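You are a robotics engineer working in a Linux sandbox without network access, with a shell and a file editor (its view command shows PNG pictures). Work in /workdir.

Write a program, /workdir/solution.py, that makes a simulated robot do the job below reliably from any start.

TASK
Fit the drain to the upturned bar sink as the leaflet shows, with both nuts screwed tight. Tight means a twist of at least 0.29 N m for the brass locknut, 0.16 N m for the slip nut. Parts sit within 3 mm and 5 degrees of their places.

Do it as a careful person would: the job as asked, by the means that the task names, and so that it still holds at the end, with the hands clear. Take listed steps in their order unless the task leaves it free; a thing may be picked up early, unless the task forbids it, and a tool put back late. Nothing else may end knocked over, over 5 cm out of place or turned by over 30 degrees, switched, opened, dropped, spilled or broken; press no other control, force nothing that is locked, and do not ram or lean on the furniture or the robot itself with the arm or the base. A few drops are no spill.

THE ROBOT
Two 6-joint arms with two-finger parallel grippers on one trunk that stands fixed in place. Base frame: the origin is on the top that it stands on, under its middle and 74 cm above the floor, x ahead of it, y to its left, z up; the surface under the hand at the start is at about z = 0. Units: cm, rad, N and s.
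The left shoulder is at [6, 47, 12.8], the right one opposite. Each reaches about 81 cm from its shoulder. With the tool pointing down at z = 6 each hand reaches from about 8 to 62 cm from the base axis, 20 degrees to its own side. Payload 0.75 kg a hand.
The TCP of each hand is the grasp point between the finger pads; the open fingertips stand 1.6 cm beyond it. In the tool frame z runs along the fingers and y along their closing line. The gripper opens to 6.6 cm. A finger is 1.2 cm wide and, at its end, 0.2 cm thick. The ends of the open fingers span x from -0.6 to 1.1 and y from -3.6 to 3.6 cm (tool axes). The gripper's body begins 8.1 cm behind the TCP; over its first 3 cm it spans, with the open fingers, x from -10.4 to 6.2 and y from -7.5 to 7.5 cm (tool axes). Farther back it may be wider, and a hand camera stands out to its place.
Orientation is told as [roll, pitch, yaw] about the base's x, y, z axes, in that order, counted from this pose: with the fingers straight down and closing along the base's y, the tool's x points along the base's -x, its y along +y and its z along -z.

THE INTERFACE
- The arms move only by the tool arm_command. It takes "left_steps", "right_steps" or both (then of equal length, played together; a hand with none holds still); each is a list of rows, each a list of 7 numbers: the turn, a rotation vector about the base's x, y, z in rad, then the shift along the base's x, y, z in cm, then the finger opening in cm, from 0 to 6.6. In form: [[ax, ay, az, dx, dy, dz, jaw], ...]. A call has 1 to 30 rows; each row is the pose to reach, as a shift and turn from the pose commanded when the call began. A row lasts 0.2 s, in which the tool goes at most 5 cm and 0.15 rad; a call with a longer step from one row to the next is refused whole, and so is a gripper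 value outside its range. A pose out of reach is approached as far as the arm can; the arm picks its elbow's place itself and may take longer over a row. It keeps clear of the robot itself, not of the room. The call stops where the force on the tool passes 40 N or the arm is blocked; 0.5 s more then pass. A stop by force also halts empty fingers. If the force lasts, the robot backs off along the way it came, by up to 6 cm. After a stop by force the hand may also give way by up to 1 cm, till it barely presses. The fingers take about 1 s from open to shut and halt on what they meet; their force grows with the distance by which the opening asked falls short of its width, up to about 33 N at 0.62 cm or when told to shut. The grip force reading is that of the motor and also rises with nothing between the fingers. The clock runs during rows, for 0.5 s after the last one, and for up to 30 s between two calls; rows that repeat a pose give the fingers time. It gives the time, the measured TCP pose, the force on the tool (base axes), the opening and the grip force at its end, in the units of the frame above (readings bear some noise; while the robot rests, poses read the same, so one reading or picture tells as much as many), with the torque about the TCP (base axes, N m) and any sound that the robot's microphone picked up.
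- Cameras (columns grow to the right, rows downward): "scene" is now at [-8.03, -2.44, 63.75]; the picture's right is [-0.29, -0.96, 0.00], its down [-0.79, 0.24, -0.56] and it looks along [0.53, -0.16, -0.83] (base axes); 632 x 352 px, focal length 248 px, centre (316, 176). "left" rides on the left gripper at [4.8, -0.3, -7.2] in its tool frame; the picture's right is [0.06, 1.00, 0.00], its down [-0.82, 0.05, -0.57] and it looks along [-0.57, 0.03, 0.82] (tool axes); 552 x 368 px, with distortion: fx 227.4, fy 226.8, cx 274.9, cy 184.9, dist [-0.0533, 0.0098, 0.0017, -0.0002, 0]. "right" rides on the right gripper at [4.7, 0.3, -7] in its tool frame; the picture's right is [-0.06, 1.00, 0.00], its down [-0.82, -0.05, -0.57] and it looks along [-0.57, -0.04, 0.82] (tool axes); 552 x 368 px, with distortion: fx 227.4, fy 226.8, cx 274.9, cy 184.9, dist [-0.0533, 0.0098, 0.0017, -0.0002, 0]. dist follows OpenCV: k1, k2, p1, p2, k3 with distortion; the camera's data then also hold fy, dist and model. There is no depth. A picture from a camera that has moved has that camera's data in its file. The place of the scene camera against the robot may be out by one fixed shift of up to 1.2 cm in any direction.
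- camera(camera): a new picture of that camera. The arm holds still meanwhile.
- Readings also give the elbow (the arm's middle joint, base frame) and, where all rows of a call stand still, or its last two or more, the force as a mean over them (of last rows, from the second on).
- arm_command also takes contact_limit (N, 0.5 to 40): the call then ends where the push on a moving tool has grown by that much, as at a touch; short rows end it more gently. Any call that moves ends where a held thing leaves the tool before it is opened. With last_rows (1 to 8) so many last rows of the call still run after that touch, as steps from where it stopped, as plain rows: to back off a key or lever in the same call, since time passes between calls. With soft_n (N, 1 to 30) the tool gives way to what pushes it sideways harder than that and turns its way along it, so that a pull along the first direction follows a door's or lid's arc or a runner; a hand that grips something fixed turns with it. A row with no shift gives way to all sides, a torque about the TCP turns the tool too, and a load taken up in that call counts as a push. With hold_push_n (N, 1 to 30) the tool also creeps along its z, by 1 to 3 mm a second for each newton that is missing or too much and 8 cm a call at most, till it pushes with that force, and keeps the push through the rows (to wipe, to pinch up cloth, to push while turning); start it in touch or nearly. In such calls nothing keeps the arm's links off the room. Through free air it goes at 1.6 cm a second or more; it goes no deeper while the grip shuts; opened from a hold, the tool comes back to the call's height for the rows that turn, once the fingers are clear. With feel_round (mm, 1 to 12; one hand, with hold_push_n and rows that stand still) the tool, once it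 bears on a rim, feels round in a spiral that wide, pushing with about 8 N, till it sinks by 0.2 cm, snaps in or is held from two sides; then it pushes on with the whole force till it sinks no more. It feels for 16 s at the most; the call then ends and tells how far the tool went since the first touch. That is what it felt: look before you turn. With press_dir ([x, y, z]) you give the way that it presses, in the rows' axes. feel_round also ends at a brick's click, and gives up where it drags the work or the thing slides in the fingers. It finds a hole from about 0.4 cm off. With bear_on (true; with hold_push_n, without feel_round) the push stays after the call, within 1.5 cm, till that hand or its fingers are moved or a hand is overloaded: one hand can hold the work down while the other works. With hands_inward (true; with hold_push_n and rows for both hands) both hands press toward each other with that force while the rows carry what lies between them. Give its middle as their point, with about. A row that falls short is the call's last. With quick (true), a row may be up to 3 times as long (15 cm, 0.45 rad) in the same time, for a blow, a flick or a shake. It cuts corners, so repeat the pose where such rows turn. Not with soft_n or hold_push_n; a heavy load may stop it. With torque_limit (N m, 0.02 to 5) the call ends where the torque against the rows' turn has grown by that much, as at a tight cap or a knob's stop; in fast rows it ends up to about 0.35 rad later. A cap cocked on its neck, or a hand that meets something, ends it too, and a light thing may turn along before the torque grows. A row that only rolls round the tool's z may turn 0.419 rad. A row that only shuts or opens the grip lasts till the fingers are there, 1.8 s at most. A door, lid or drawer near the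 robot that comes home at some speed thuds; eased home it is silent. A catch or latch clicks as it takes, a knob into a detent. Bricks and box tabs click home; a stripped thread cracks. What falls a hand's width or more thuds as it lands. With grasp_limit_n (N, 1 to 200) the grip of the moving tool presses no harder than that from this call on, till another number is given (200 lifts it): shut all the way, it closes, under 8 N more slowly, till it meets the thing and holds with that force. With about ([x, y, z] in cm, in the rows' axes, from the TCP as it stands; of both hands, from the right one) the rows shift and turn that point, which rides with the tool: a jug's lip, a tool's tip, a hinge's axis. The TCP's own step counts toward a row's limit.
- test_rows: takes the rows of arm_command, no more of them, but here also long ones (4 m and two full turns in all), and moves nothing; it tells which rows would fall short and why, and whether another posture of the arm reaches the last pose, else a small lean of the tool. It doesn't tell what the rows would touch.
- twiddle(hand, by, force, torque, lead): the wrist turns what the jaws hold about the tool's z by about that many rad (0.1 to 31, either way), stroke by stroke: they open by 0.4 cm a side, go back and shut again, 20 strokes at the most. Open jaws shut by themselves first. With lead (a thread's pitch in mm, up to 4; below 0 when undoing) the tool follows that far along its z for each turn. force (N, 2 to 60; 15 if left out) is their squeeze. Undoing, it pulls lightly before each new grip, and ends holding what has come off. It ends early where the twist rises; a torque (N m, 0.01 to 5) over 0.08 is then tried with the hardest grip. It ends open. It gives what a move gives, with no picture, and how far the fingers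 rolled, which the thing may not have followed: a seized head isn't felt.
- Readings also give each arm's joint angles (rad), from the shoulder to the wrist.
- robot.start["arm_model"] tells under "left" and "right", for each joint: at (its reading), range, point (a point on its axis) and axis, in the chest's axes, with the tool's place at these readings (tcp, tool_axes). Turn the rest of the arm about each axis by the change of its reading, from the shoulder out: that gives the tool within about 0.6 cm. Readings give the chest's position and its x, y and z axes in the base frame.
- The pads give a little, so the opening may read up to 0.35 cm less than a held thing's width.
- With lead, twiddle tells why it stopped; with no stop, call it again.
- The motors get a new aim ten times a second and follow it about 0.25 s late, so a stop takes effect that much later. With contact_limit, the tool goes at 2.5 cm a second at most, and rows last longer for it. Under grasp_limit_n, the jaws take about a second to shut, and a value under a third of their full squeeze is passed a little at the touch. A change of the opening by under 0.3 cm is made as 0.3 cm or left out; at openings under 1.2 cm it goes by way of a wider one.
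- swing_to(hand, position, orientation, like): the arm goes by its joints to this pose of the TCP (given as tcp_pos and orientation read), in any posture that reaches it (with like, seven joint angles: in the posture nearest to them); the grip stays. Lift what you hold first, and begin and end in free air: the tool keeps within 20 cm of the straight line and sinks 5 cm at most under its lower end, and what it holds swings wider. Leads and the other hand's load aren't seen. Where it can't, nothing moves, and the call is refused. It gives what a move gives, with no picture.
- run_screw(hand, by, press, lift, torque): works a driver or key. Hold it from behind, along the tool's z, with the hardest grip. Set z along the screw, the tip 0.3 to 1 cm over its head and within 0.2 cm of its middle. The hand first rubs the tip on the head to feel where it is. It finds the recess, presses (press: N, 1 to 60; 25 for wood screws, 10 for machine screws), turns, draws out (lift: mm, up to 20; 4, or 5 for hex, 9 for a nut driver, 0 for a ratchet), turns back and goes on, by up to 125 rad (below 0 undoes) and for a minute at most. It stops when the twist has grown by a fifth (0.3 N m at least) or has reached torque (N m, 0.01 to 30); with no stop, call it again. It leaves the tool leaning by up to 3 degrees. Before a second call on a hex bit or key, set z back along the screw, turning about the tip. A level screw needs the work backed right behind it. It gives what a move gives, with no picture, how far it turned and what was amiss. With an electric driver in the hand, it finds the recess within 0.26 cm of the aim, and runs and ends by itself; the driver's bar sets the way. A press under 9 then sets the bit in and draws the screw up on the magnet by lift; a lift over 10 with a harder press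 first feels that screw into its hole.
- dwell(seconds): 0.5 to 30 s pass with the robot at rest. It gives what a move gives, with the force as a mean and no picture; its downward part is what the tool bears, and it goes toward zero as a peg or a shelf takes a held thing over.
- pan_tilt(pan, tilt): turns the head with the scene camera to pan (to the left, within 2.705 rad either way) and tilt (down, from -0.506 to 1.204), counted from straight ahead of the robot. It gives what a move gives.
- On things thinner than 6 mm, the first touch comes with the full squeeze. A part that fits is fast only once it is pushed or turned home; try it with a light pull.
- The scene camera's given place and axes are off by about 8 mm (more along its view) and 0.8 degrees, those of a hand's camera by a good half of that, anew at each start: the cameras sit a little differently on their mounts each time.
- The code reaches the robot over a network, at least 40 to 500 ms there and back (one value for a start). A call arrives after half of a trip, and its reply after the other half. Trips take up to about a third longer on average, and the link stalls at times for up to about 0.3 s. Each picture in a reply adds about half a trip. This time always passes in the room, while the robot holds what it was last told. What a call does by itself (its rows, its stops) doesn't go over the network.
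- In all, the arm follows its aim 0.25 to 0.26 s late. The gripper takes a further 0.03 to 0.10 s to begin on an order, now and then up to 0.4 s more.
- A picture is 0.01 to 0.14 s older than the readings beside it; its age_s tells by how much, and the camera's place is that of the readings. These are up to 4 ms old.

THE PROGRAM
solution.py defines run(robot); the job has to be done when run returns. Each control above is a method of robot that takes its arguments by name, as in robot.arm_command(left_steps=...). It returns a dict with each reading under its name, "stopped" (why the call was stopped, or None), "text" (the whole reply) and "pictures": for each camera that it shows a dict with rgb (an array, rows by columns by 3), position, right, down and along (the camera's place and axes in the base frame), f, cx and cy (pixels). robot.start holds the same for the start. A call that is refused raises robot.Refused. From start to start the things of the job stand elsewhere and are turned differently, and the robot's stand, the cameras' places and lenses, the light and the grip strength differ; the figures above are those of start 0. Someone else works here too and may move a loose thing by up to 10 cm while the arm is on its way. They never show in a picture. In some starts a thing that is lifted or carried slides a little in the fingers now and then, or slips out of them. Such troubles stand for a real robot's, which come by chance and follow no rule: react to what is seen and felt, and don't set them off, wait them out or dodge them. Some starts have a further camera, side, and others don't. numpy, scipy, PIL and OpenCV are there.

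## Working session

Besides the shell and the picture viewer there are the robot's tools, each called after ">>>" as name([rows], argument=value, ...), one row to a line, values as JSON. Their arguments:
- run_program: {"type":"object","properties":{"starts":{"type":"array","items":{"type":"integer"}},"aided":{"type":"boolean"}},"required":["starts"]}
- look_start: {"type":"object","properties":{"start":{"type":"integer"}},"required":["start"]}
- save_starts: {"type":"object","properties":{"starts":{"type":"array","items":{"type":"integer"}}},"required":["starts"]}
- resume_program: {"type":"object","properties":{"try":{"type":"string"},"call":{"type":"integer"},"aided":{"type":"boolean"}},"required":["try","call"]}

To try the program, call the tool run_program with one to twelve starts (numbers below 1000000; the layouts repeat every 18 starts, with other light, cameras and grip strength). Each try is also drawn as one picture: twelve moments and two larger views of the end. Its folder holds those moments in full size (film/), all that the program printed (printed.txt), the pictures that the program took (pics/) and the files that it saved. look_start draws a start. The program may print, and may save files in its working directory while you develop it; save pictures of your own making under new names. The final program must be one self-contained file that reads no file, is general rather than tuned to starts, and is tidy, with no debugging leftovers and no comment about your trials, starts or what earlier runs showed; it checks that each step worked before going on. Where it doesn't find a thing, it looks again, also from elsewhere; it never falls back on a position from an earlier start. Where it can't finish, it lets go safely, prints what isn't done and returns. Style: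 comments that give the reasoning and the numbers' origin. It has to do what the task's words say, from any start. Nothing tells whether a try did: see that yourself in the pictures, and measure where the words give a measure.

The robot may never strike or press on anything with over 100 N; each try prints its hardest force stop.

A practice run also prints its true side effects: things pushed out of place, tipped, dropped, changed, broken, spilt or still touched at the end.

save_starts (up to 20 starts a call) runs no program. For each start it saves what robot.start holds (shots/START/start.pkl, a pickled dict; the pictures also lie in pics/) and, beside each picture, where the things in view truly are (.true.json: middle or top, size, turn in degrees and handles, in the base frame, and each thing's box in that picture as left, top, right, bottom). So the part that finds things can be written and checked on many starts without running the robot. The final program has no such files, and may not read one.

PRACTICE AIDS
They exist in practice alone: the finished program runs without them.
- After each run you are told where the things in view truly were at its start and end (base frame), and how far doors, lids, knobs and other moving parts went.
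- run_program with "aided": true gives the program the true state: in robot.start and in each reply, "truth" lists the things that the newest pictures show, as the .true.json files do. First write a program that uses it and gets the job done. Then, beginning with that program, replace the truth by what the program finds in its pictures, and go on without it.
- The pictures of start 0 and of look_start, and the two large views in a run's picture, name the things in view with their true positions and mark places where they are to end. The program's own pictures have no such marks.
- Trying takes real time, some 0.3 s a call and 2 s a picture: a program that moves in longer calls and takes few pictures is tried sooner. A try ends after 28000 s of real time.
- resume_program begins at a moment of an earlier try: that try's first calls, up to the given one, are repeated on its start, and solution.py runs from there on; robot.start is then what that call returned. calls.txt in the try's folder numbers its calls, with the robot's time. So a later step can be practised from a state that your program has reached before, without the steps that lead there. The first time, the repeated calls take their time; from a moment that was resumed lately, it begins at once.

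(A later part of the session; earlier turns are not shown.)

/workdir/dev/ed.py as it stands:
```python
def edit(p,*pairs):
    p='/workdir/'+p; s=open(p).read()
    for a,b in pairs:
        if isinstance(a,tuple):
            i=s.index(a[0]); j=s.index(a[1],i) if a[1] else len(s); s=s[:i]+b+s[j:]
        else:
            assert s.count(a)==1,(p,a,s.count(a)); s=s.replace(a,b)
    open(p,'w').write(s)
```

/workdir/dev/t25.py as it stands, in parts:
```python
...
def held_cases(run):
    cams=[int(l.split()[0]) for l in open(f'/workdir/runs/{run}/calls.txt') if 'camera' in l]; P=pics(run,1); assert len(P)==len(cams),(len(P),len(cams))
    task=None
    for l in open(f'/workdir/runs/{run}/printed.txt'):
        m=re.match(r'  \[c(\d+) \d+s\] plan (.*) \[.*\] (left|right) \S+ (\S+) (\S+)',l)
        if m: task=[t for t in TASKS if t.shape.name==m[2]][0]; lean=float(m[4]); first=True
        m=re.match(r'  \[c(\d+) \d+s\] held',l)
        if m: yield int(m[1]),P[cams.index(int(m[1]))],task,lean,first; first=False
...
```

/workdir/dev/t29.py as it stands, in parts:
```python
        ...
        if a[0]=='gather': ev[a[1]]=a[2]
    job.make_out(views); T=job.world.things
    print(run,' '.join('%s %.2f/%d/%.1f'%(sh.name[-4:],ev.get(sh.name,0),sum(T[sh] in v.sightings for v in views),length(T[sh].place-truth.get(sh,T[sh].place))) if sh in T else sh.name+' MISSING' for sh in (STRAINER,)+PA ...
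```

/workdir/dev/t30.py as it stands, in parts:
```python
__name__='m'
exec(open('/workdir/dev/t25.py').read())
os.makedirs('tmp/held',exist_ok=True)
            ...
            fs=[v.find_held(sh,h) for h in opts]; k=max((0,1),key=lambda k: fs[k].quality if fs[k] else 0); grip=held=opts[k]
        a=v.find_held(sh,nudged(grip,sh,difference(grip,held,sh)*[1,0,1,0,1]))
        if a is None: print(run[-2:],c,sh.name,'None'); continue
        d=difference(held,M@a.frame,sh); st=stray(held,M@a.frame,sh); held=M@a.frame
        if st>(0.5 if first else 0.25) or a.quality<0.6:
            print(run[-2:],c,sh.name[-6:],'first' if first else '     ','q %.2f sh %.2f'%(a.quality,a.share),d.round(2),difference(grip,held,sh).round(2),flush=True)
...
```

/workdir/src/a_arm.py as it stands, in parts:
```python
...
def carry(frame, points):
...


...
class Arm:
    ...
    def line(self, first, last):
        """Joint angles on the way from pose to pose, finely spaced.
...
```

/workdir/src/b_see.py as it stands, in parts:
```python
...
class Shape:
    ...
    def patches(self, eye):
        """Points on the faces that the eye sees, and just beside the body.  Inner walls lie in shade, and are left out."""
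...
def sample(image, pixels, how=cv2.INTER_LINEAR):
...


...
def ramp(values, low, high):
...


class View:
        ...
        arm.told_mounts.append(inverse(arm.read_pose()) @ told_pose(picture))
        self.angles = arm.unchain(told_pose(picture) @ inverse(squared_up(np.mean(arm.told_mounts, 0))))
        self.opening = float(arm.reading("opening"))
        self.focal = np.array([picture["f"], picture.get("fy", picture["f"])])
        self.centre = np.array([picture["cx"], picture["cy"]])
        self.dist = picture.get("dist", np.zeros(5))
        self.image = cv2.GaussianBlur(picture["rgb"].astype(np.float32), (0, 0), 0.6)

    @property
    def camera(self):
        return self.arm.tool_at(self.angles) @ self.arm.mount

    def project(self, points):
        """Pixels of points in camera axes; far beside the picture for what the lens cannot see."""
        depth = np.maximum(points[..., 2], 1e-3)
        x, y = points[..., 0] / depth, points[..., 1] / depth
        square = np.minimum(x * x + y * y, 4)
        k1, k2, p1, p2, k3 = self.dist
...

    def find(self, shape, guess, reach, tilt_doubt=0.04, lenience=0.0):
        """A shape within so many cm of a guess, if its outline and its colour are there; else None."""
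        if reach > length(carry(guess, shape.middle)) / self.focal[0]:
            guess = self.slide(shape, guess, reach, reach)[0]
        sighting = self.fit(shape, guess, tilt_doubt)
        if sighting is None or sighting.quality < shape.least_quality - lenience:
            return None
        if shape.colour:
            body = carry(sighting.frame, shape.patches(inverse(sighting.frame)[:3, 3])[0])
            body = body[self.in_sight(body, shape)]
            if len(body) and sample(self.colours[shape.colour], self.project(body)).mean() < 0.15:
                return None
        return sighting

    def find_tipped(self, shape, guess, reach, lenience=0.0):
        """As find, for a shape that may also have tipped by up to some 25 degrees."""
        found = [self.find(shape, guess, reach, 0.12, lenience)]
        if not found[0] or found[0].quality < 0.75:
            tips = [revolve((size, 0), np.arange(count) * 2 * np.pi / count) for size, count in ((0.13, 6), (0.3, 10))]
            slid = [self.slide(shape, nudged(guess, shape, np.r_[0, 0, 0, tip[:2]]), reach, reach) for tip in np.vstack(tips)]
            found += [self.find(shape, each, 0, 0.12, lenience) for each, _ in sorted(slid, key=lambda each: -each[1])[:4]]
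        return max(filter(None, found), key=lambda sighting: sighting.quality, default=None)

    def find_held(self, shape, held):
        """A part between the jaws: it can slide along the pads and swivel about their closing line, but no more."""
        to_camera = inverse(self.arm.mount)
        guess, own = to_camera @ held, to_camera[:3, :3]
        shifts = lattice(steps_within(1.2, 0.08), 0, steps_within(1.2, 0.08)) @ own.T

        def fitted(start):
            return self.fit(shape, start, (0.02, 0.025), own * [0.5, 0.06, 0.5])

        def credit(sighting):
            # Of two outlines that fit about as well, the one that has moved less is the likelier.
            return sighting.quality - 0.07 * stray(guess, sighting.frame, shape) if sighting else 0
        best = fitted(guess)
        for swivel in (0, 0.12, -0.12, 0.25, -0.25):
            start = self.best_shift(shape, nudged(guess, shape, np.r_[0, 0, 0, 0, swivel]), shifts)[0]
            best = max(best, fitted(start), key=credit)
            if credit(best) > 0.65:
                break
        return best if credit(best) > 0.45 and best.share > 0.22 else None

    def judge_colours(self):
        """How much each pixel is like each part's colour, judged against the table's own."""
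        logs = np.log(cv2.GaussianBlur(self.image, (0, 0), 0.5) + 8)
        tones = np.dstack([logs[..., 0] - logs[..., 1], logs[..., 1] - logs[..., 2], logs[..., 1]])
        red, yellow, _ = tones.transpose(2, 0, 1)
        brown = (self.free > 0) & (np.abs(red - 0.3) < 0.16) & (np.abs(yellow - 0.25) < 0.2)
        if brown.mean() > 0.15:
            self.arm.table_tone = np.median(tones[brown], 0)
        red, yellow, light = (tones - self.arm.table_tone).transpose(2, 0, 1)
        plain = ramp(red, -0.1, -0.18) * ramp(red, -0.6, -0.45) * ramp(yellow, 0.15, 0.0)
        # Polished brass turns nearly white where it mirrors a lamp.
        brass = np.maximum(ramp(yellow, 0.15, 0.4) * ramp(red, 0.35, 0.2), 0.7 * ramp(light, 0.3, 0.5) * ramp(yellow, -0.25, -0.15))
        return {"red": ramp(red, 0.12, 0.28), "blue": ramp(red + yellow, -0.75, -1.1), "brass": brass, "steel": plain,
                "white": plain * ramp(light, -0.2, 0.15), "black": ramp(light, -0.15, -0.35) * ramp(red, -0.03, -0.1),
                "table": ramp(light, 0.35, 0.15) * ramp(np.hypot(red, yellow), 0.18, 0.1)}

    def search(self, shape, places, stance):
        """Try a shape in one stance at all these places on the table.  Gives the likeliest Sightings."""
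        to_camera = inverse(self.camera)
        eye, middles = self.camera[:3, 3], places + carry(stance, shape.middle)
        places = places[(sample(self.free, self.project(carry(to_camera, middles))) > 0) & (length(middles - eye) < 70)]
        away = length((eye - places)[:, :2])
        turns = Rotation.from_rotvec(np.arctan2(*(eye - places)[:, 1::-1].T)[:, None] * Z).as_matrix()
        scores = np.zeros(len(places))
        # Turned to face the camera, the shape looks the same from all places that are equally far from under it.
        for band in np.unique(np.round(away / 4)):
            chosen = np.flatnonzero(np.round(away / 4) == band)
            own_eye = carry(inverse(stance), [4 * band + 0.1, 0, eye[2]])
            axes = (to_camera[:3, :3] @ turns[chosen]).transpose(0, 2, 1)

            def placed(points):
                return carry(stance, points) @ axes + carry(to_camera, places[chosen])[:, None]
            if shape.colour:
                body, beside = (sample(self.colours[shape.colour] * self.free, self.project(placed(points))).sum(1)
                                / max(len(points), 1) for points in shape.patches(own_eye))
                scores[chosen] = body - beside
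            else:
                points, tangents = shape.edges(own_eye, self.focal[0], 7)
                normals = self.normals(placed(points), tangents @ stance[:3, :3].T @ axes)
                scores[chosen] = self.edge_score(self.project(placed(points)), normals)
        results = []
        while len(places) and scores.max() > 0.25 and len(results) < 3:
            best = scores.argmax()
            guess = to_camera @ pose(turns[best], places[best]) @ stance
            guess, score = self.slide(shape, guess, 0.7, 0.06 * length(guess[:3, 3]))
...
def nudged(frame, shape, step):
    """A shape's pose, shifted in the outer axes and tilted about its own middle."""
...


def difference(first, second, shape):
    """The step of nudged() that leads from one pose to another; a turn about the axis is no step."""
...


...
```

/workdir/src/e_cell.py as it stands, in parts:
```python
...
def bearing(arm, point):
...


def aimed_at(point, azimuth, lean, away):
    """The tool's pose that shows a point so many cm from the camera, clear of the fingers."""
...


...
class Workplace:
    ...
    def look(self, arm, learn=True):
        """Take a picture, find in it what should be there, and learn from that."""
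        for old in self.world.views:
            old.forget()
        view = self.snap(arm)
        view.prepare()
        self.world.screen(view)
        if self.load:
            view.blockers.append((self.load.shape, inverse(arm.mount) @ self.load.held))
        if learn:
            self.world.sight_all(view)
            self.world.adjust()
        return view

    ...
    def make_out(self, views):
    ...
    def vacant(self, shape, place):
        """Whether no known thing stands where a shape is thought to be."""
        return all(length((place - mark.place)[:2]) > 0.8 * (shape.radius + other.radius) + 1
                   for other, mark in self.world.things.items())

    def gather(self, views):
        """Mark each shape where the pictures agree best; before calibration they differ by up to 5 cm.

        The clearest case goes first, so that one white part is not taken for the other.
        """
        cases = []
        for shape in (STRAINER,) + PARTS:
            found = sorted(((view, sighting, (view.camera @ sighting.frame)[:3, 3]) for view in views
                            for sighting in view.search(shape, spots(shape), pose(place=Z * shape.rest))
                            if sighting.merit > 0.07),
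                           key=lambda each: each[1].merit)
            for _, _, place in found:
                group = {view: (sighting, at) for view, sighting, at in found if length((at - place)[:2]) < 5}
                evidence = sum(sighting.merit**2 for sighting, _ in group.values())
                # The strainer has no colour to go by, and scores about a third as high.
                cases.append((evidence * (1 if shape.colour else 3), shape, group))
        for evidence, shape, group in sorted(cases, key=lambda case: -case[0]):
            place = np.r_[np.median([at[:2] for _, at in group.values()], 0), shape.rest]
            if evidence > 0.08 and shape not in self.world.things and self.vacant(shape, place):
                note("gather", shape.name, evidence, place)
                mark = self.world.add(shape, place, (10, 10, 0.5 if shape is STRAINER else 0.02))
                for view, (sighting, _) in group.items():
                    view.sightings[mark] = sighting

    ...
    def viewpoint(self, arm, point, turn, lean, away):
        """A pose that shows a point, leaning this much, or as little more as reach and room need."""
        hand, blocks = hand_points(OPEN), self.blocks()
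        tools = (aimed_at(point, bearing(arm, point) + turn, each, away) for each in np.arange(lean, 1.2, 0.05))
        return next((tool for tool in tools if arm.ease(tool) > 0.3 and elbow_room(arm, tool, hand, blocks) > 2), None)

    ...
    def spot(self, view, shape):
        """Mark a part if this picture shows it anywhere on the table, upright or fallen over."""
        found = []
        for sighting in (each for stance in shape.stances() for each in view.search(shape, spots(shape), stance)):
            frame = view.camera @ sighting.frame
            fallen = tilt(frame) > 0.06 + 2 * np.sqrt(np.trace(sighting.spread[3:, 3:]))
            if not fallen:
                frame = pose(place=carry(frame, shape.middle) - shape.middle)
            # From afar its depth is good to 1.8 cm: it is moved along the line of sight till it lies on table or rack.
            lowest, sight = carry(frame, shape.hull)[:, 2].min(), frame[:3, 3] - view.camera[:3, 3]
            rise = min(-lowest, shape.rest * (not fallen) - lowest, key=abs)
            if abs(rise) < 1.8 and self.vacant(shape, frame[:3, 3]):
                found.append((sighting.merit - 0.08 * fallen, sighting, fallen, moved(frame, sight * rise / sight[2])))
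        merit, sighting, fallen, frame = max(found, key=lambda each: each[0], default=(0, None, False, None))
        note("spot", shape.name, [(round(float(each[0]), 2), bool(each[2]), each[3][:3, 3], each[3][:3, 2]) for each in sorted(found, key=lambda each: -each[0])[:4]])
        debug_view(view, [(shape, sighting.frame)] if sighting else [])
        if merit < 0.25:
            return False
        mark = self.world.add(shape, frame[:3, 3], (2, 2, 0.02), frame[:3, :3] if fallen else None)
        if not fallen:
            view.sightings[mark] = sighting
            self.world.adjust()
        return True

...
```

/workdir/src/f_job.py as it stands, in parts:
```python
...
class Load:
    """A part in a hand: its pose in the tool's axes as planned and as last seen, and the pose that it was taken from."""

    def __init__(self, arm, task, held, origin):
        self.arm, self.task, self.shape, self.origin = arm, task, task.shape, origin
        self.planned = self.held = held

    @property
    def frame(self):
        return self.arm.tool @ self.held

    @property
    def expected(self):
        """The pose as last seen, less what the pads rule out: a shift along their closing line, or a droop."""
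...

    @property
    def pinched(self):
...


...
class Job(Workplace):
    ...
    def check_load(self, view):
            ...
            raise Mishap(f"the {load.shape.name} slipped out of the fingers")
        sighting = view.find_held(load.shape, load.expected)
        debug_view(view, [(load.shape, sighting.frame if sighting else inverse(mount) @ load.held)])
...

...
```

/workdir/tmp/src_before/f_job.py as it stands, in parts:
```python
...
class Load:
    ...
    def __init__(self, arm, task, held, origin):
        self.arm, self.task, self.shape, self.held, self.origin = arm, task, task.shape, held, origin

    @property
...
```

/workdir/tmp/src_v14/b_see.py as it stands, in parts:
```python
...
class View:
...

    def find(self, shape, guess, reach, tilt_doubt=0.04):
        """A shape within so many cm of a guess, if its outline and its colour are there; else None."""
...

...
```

View /workdir/tmp/m.png

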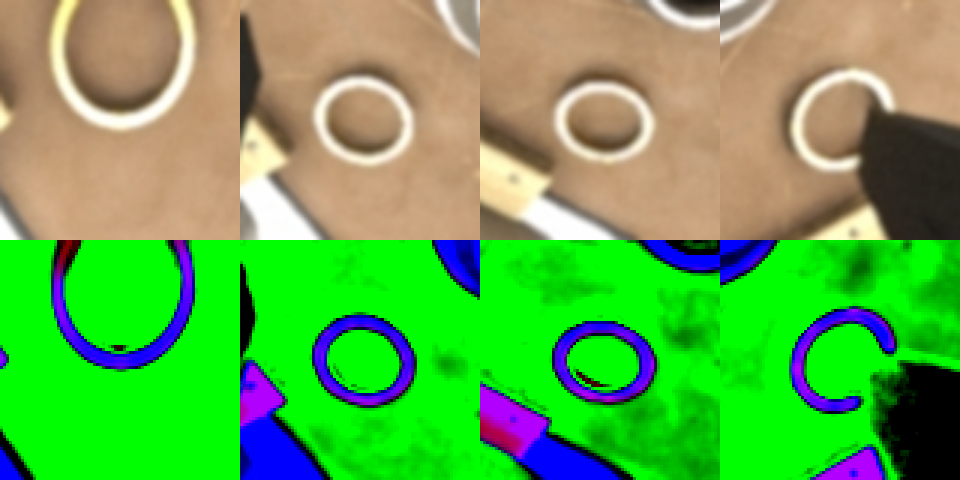

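View /workdir/tmp/m2.png

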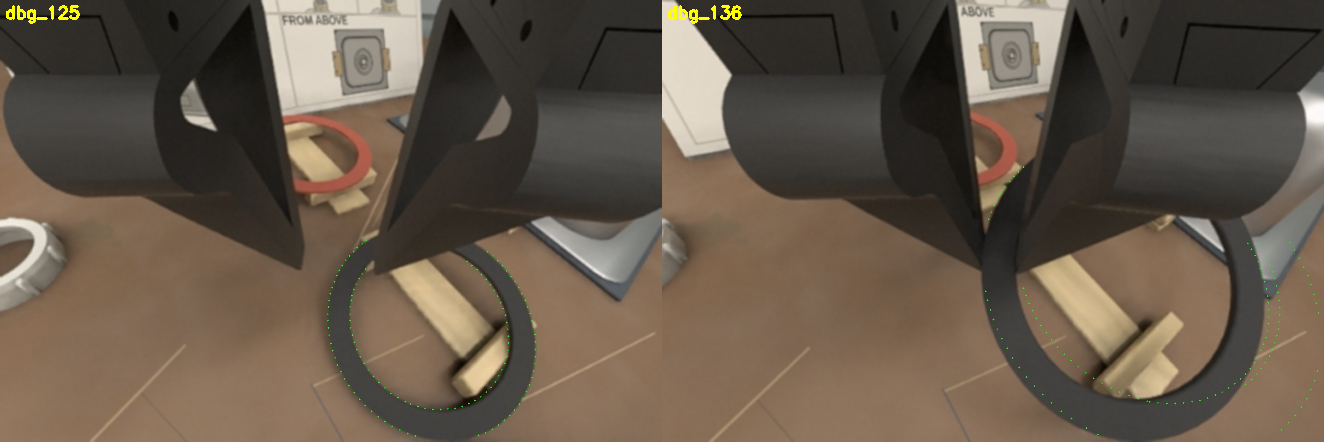

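```bash
cd /workdir; python3 - <<'E'
exec(open('/workdir/dev/ed.py').read())
edit('src/b_see.py',
('''        if shape.colour:
            body = carry(sighting.frame''','''        if shape.colour and sighting.quality < 0.85:
            body = carry(sighting.frame'''),
('''"""A shape within so many cm of a guess, if its outline and its colour are there; else None."""''',
 '''"""A shape within so many cm of a guess, if its outline is there, and its colour too where that is faint."""'''),
('''        """A part between the jaws: it can slide along the pads and swivel about their closing line, but no more."""''',
 '''        """A part between the jaws, which mostly slides along the pads or swivels about their closing line."""'''),
('''                break
        return best if credit(best) > 0.45 and best.share > 0.22 else None''','''                break
        if credit(best) < 0.5:
            best = max(best, self.find_tipped(shape, guess, 1.6), key=credit)
        return best if best and best.quality > 0.45 and best.share > 0.22 else None'''),
('''        brass = np.maximum(ramp(yellow, 0.15, 0.4) * ramp(red, 0.35, 0.2), 0.7 * ramp(light, 0.3, 0.5) * ramp(yellow, -0.25, -0.15))
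''','''        glare = np.maximum(ramp(light, 0.3, 0.5) * ramp(yellow, -0.25, -0.15), ramp(self.image[..., 0], 200, 235))
        brass = np.maximum(ramp(yellow, 0.15, 0.4) * ramp(red, 0.35, 0.2), 0.7 * glare)
'''),
('''                body, beside = (sample(self.colours[shape.colour] * self.free, self.project(placed(points))).sum(1)
                                / max(len(points), 1) for points in shape.patches(own_eye))
                scores[chosen] = body - beside
''','''                body, beside = (sample(masks, self.project(placed(points))).sum(1) / max(len(points), 1)
                                for points in shape.patches(own_eye))
                scores[chosen] = (body - beside).max(1)
'''),
('''        scores = np.zeros(len(places))
''','''        scores = np.zeros(len(places))
        # Should the light falsify its colour, it still stands out from the table; that counts for less.
        masks = np.dstack([self.colours[shape.colour or "steel"], 0.55 * (1 - self.colours["table"])]) * self.free[..., None]
'''),
('''def find(self, shape, guess, reach, tilt_doubt=0.04, lenience=0.0):''','''def find(self, shape, guess, reach, tilt_doubt=0.04):'''),
('''shape.least_quality - lenience''','''shape.least_quality'''),
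('''def find_tipped(self, shape, guess, reach, lenience=0.0):''','''def find_tipped(self, shape, guess, reach):'''),
('''self.find(shape, guess, reach, 0.12, lenience)''','''self.find(shape, guess, reach, 0.12)'''),
('''self.find(shape, each, 0, 0.12, lenience)''','''self.find(shape, each, 0, 0.12)'''))
edit('src/e_cell.py',
('''0.8 * (shape.radius + other.radius) + 1''','''0.75 * (shape.radius + other.radius)'''),
('''                evidence = sum(sighting.merit**2 for sighting, _ in group.values())
''','''                # An outline of the wrong size fits only at the wrong height.
                evidence = sum(sighting.merit**2 / (1 + ((at[2] - shape.rest) / 3)**4) for sighting, at in group.values())
'''),
('''        """A pose that shows a point, leaning this much, or as little more as reach and room need."""''',
 '''        """A pose that shows a point, leaning this much and so far away, or as little more as reach and room need."""'''),
('''        tools = (aimed_at(point, bearing(arm, point) + turn, each, away) for each in np.arange(lean, 1.2, 0.05))
''','''        tools = (aimed_at(point, bearing(arm, point) + turn, each, away + more)
                 for each in np.arange(lean, 1.2, 0.05) for more in (0, 1.5, 3))
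'''),
('''sighting.merit - 0.08 * fallen''','''sighting.merit * (0.7 if fallen else 1)'''),
('''        if merit < 0.25:''','''        if merit < 0.2:'''))
edit('src/f_job.py',
('''    """A part in a hand: its pose in the tool's axes as planned and as last seen, and the pose that it was taken from."""''',
 '''    """A part in a hand: its pose in the tool's axes, and the pose that it was taken from."""'''),
('''        self.arm, self.task, self.shape, self.origin = arm, task, task.shape, origin
        self.planned = self.held = held
''','''        self.arm, self.task, self.shape, self.held, self.origin = arm, task, task.shape, held, origin
'''),
(('    @property\n    def expected','    @property\n    def pinched'),''),
('load.expected','load.held'))
edit('dev/t30.py',("a=v.find_held(sh,nudged(grip,sh,difference(grip,held,sh)*[1,0,1,0,1]))","a=v.find_held(sh,held)"),("st>(0.5 if first else 0.25) or a.quality<0.6","st>(0.6 if first else 0.35) or a.quality<0.55 or np.abs(difference(grip,held,sh)[3:]).max()>0.055"))
edit('dev/t25.py',("for l in open(f'/workdir/runs/{run}/printed.txt'):","for l in open(f'/workdir/runs/{run}/'+('log.txt' if run>'018' else 'printed.txt')):"))
edit('dev/t29.py',("    job.make_out(views);","""    def vac(shape,place,f=job.vacant):
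        return f(shape,place)
    job.make_out(views);"""))
E
(python3 dev/t29.py 019_start56 019_start58 019_start61 017_start47 017_start50 017_start36 017_start37 017_start38 017_start40 017_start41 017_start43 > tmp/a.txt &  python3 dev/t29.py 019_start65 019_start67 019_start68 017_start45 017_start48 017_start49 017_start51 016_start20 016_start26 016_start35 016_start39 > tmp/b.txt; wait); cat tmp/a.txt tmp/b.txt | sed 's/\[np.float64.*//g'
```

```text
019_start56 iner 0.41/7/0.0 sket 1.08/7/0.4 ring 3.07/8/0.4  cup 0.62/4/0.1 knut 0.41/5/0.2 sher 0.83/4/0.3 iece 2.61/11/0.3  nut 3.18/5/0.5 
019_start58 iner 0.61/7/0.1 sket 1.22/5/0.4 ring 2.57/7/0.5  cup 1.44/10/0.1 knut 0.89/5/0.2 sher 0.27/2/0.1 iece 0.92/6/0.1  nut 2.27/5/0.6 
019_start61 iner 0.70/9/0.1 sket 1.85/5/0.3 ring 2.84/6/0.4  cup 1.98/8/0.8 knut 0.47/5/0.8 sher 2.20/13/0.7 iece 0.64/4/0.6  nut 0.78/4/0.5 
017_start47 iner 0.85/9/0.0 sket 1.91/9/0.5 ring 3.24/9/0.6  cup 1.18/7/0.7 knut 0.83/6/0.7 sher 1.35/4/0.0 iece 0.57/6/0.6  nut 1.84/4/0.6 
017_start50 iner 1.47/10/0.1 sket 1.46/9/0.5 ring 3.75/8/0.5  cup 2.06/9/0.2 knut 0.51/7/0.2 sher 0.68/5/0.2 iece 2.96/5/0.1  nut 3.10/5/0.7 
017_start36 iner 1.50/9/0.1 sket 2.61/10/0.4 ring 2.81/9/0.4  cup 1.56/7/0.1 knut 1.34/5/0.1 sher 0.18/3/0.2 iece 3.05/5/0.0  nut 2.25/4/0.4 
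017_start37 iner 0.98/6/0.2 sket 1.47/7/0.3 ring 3.09/7/0.3  cup 1.78/9/0.2 knut 0.84/6/0.2 sher 0.27/4/0.2 iece 2.92/4/0.2  nut 3.51/5/0.4 
017_start38 iner 0.47/5/0.1 sket 1.29/6/0.3 ring 3.07/8/0.4  cup 1.11/5/0.0 knut 0.30/5/0.2 sher 1.14/4/0.2 iece 3.54/12/0.3  nut 3.32/5/0.4 
017_start40 iner 0.56/6/0.2 sket 1.35/5/0.4 ring 2.52/8/0.4  cup 1.25/10/0.3 knut 0.84/5/0.1 sher 0.47/4/0.1 iece 0.78/5/0.2  nut 2.23/5/0.5 
017_start41 iner 0.90/8/0.1 sket 1.94/9/0.2 ring 4.00/10/0.2  cup 1.81/6/0.1 knut 0.87/6/0.2 sher 2.80/5/0.1 iece 3.19/6/0.1  nut 2.22/4/0.3 
017_start43 iner 0.73/9/0.2 sket 1.78/5/0.3 ring 3.01/6/0.4  cup 1.90/8/0.6 knut 0.32/4/0.6 sher 2.33/13/0.6 iece 0.46/5/0.4  nut 0.65/4/0.5 
019_start65 iner 1.07/9/0.1 sket 1.96/9/0.3 ring 3.64/9/0.3  cup 1.51/7/0.3 knut 0.70/6/0.4 sher 1.42/4/0.0 iece 0.77/6/0.3  nut 2.53/5/0.3 
019_start67 iner 0.90/6/0.1 sket 1.61/5/0.3 ring 3.46/7/0.3  cup 2.00/6/0.1 knut 0.51/4/0.1 sher 1.27/7/0.0 iece 2.54/7/0.1  nut 0.92/4/0.3 
019_start68 iner 1.07/10/0.1 sket 1.37/9/0.6 ring 3.44/8/0.6  cup 1.82/9/0.2 knut 0.62/7/0.3 sher 0.56/4/0.4 iece 3.10/5/0.1  nut 3.01/5/0.7 
017_start45 iner 1.92/9/0.0 sket 1.42/7/0.1 ring 3.15/8/0.1  cup 2.47/12/0.2 knut 0.72/6/0.1 sher 1.71/6/0.2 iece 1.77/4/0.2  nut 2.17/4/0.1 
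017_start48 iner 0.79/9/0.1 sket 1.50/9/0.4 ring 3.21/9/0.5  cup 3.09/13/0.5 knut 0.69/4/0.3 sher 1.45/4/0.4 iece 1.79/5/0.5  nut 2.59/5/0.6 
017_start49 iner 1.46/6/0.1 sket 1.62/4/0.2 ring 3.12/8/0.3  cup 1.84/6/0.2 knut 0.48/3/0.0 sher 0.76/6/0.1 iece 1.77/7/0.2  nut 0.80/3/0.3 
017_start51 iner 0.80/9/0.1 sket 1.88/7/0.6 ring 2.74/8/0.6  cup 1.34/9/0.6 knut 0.60/5/0.6 sher 1.25/5/0.6 iece 1.32/7/0.6  nut 2.01/5/0.5 
016_start20 iner 0.51/7/0.1 sket 1.23/6/0.4 ring 3.13/7/0.4  cup 1.07/5/0.2 knut 0.35/4/0.2 sher 0.80/4/0.2 iece 2.88/11/0.2  nut 2.57/5/0.5 
016_start26 iner 0.88/9/0.1 sket 1.42/9/0.5 ring 3.09/8/0.6  cup 1.24/9/0.6 knut 0.38/3/0.3 sher 0.64/5/0.2 iece 1.38/8/0.4  nut 2.02/5/0.8 
016_start35 iner 1.18/7/0.1 sket 2.04/9/0.5 ring 3.94/9/0.6  cup 1.58/8/0.3 knut 1.79/5/0.1 sher 0.47/4/0.2 iece 3.07/4/0.2  nut 2.28/4/0.7 
016_start39 iner 0.95/8/0.1 sket 2.22/5/0.9 ring 2.57/7/0.9  cup 2.01/10/0.7 knut 0.70/6/0.7 sher 0.29/5/0.8 iece 2.17/7/0.7  nut 2.11/5/1.1 
```

```bash
cd /workdir; (python3 dev/t30.py all 019_start61 019_start67 017_start50 017_start36 017_start37 017_start38 017_start40 017_start41 017_start43 > tmp/a2.txt 2>&1 &  python3 dev/t30.py all 019_start58 019_start65 017_start45 017_start48 017_start49 017_start51 016_start20 016_start26 016_start35 016_start39 > tmp/b2.txt 2>&1; wait); cat tmp/a2.txt tmp/b2.txt
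```

```text
61 136 gasket first q 0.75 sh 0.53 [ 0.11  0.09  0.88  0.13 -0.25] [ 0.11  0.09  0.88  0.13 -0.25]
61 138 gasket       q 0.74 sh 0.54 [-0.04  0.    0.01 -0.    0.01] [ 0.07  0.09  0.89  0.13 -0.25]
61 142 gasket       q 0.73 sh 0.54 [-0.01 -0.    0.   -0.    0.  ] [ 0.06  0.09  0.89  0.12 -0.25]
61 148 gasket       q 0.75 sh 0.44 [-0.01 -0.    0.01  0.    0.  ] [ 0.05  0.09  0.89  0.13 -0.24]
61 423 slip nut None
67 168 n ring       q 0.86 sh 0.50 [-0.09  0.01  0.64  0.05 -0.  ] [ 0.18  0.05  0.49  0.04 -0.01]
67 242 ocknut       q 0.78 sh 0.87 [ 0.01  0.   -0.01 -0.01  0.  ] [ 0.02  0.03 -0.05  0.01  0.06]
67 374 lpiece first q 0.85 sh 0.72 [0.5  0.03 0.53 0.   0.01] [0.5  0.03 0.53 0.   0.01]
50 122 gasket       q 0.69 sh 0.33 [-0.03 -0.01 -0.2   0.04  0.01] [-0.11 -0.   -0.3   0.05 -0.02]
36 99 rubber gasket None
36 112 friction ring None
36 114 friction ring None
36 119 friction ring None
36 122 friction ring None
36 130 friction ring None
37 87 gasket       q 0.73 sh 0.45 [-0.01  0.03  0.29  0.01  0.06] [0.21 0.08 0.15 0.03 0.02]
37 311 washer       q 0.85 sh 0.88 [ 0.02 -0.   -0.01  0.01 -0.06] [-0.01  0.02 -0.14  0.01 -0.06]
40 387 ip nut       q 0.80 sh 0.91 [ 0.07  0.    0.4   0.01 -0.  ] [0.2  0.02 0.4  0.   0.  ]
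40 396 ip nut       q 0.87 sh 0.92 [ 0.09  0.    0.51 -0.   -0.  ] [ 0.29  0.02  0.91 -0.   -0.  ]
41 77 gasket       q 0.70 sh 0.39 [0.06 0.07 0.28 0.02 0.04] [ 0.19  0.06 -0.06  0.03  0.02]
41 329 lpiece first q 0.86 sh 0.56 [ 0.01 -0.02  0.99  0.   -0.01] [ 0.01 -0.02  0.99  0.   -0.01]
43 127 re cup       q 0.92 sh 0.83 [0.33 0.01 0.56 0.   0.03] [0.23 0.02 0.51 0.   0.02]
43 348 slip nut None
43 352 slip nut None
43 354 slip nut None
58 350 washer first q 0.98 sh 0.86 [-0.01 -0.01 -0.13  0.07 -0.25] [-0.01 -0.01 -0.13  0.07 -0.25]
58 353 washer       q 0.98 sh 0.86 [ 0.   -0.    0.03  0.01 -0.01] [-0.01 -0.01 -0.1   0.08 -0.26]
58 357 washer       q 0.94 sh 0.86 [ 0.01  0.   -0.01  0.    0.  ] [-0.   -0.01 -0.11  0.08 -0.26]
58 362 washer       q 0.93 sh 0.86 [ 0. -0. -0. -0.  0.] [ 0.   -0.01 -0.12  0.08 -0.25]
65 163 n ring       q 0.79 sh 0.47 [ 0.14  0.    0.53  0.03 -0.  ] [ 0.37  0.03  0.59  0.03 -0.01]
45 77 gasket       q 0.75 sh 0.42 [0.04 0.06 0.31 0.01 0.06] [-0.1   0.04  0.07  0.02  0.02]
48 76 rubber gasket None
48 78 rubber gasket None
48 87 rubber gasket None
48 98 rubber gasket None
48 119 friction ring None
48 121 friction ring None
48 130 friction ring None
48 137 friction ring None
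49 82 gasket       q 0.75 sh 0.45 [-0.06 -0.02  0.63 -0.01  0.04] [ 0.02 -0.01  0.43 -0.01  0.01]
49 113 n ring       q 0.82 sh 0.44 [ 0.05 -0.02  0.26 -0.02 -0.04] [ 0.37 -0.01  0.28 -0.02 -0.04]
49 145 re cup       q 0.84 sh 0.80 [ 0.02  0.01  0.44  0.01 -0.01] [-0.    0.02  0.42 -0.   -0.01]
49 380 slip nut None
51 73 gasket first q 0.91 sh 0.32 [ 0.26  0.02 -0.32 -0.03 -0.02] [ 0.26  0.02 -0.32 -0.03 -0.02]
51 203 ocknut       q 0.87 sh 0.90 [ 0.15  0.    0.34 -0.    0.04] [ 0.1   0.02  0.32 -0.    0.04]
51 316 washer       q 0.95 sh 0.86 [ 0.06 -0.01  0.28  0.    0.06] [-0.1   0.02  0.18 -0.    0.05]
51 321 washer       q 0.98 sh 0.86 [ 0.02  0.   -0.03  0.    0.01] [-0.08  0.02  0.15 -0.    0.06]
51 324 washer       q 0.97 sh 0.86 [ 0.01 -0.   -0.02 -0.    0.  ] [-0.07  0.02  0.14 -0.    0.06]
51 346 lpiece       q 0.71 sh 0.72 [ 0.34 -0.   -0.17 -0.   -0.09] [ 0.36  0.05 -0.12 -0.   -0.04]
51 353 lpiece       q 0.78 sh 0.80 [-0.28 -0.01  0.11 -0.    0.12] [ 0.06  0.04  0.02 -0.01  0.1 ]
26 178 ocknut       q 0.73 sh 0.91 [-0.2  -0.    0.09  0.01  0.08] [-0.16  0.01  0.16 -0.    0.11]
26 183 ocknut       q 0.77 sh 0.90 [-0.03 -0.03  0.02  0.02  0.01] [-0.19 -0.01  0.18  0.02  0.11]
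26 186 ocknut       q 0.78 sh 0.90 [ 0.   -0.01 -0.    0.01 -0.  ] [-0.18 -0.02  0.18  0.03  0.11]
26 189 ocknut       q 0.71 sh 0.90 [ 0.02 -0.01 -0.01  0.01 -0.01] [-0.16 -0.03  0.16  0.03  0.1 ]
26 198 ocknut       q 0.86 sh 0.73 [ 0.2   0.04 -0.16 -0.04 -0.04] [ 0.04  0.01  0.01 -0.    0.06]
26 200 ocknut       q 0.81 sh 0.73 [-0.25 -0.    0.1  -0.01 -0.07] [-0.2   0.01  0.11 -0.02 -0.01]
```

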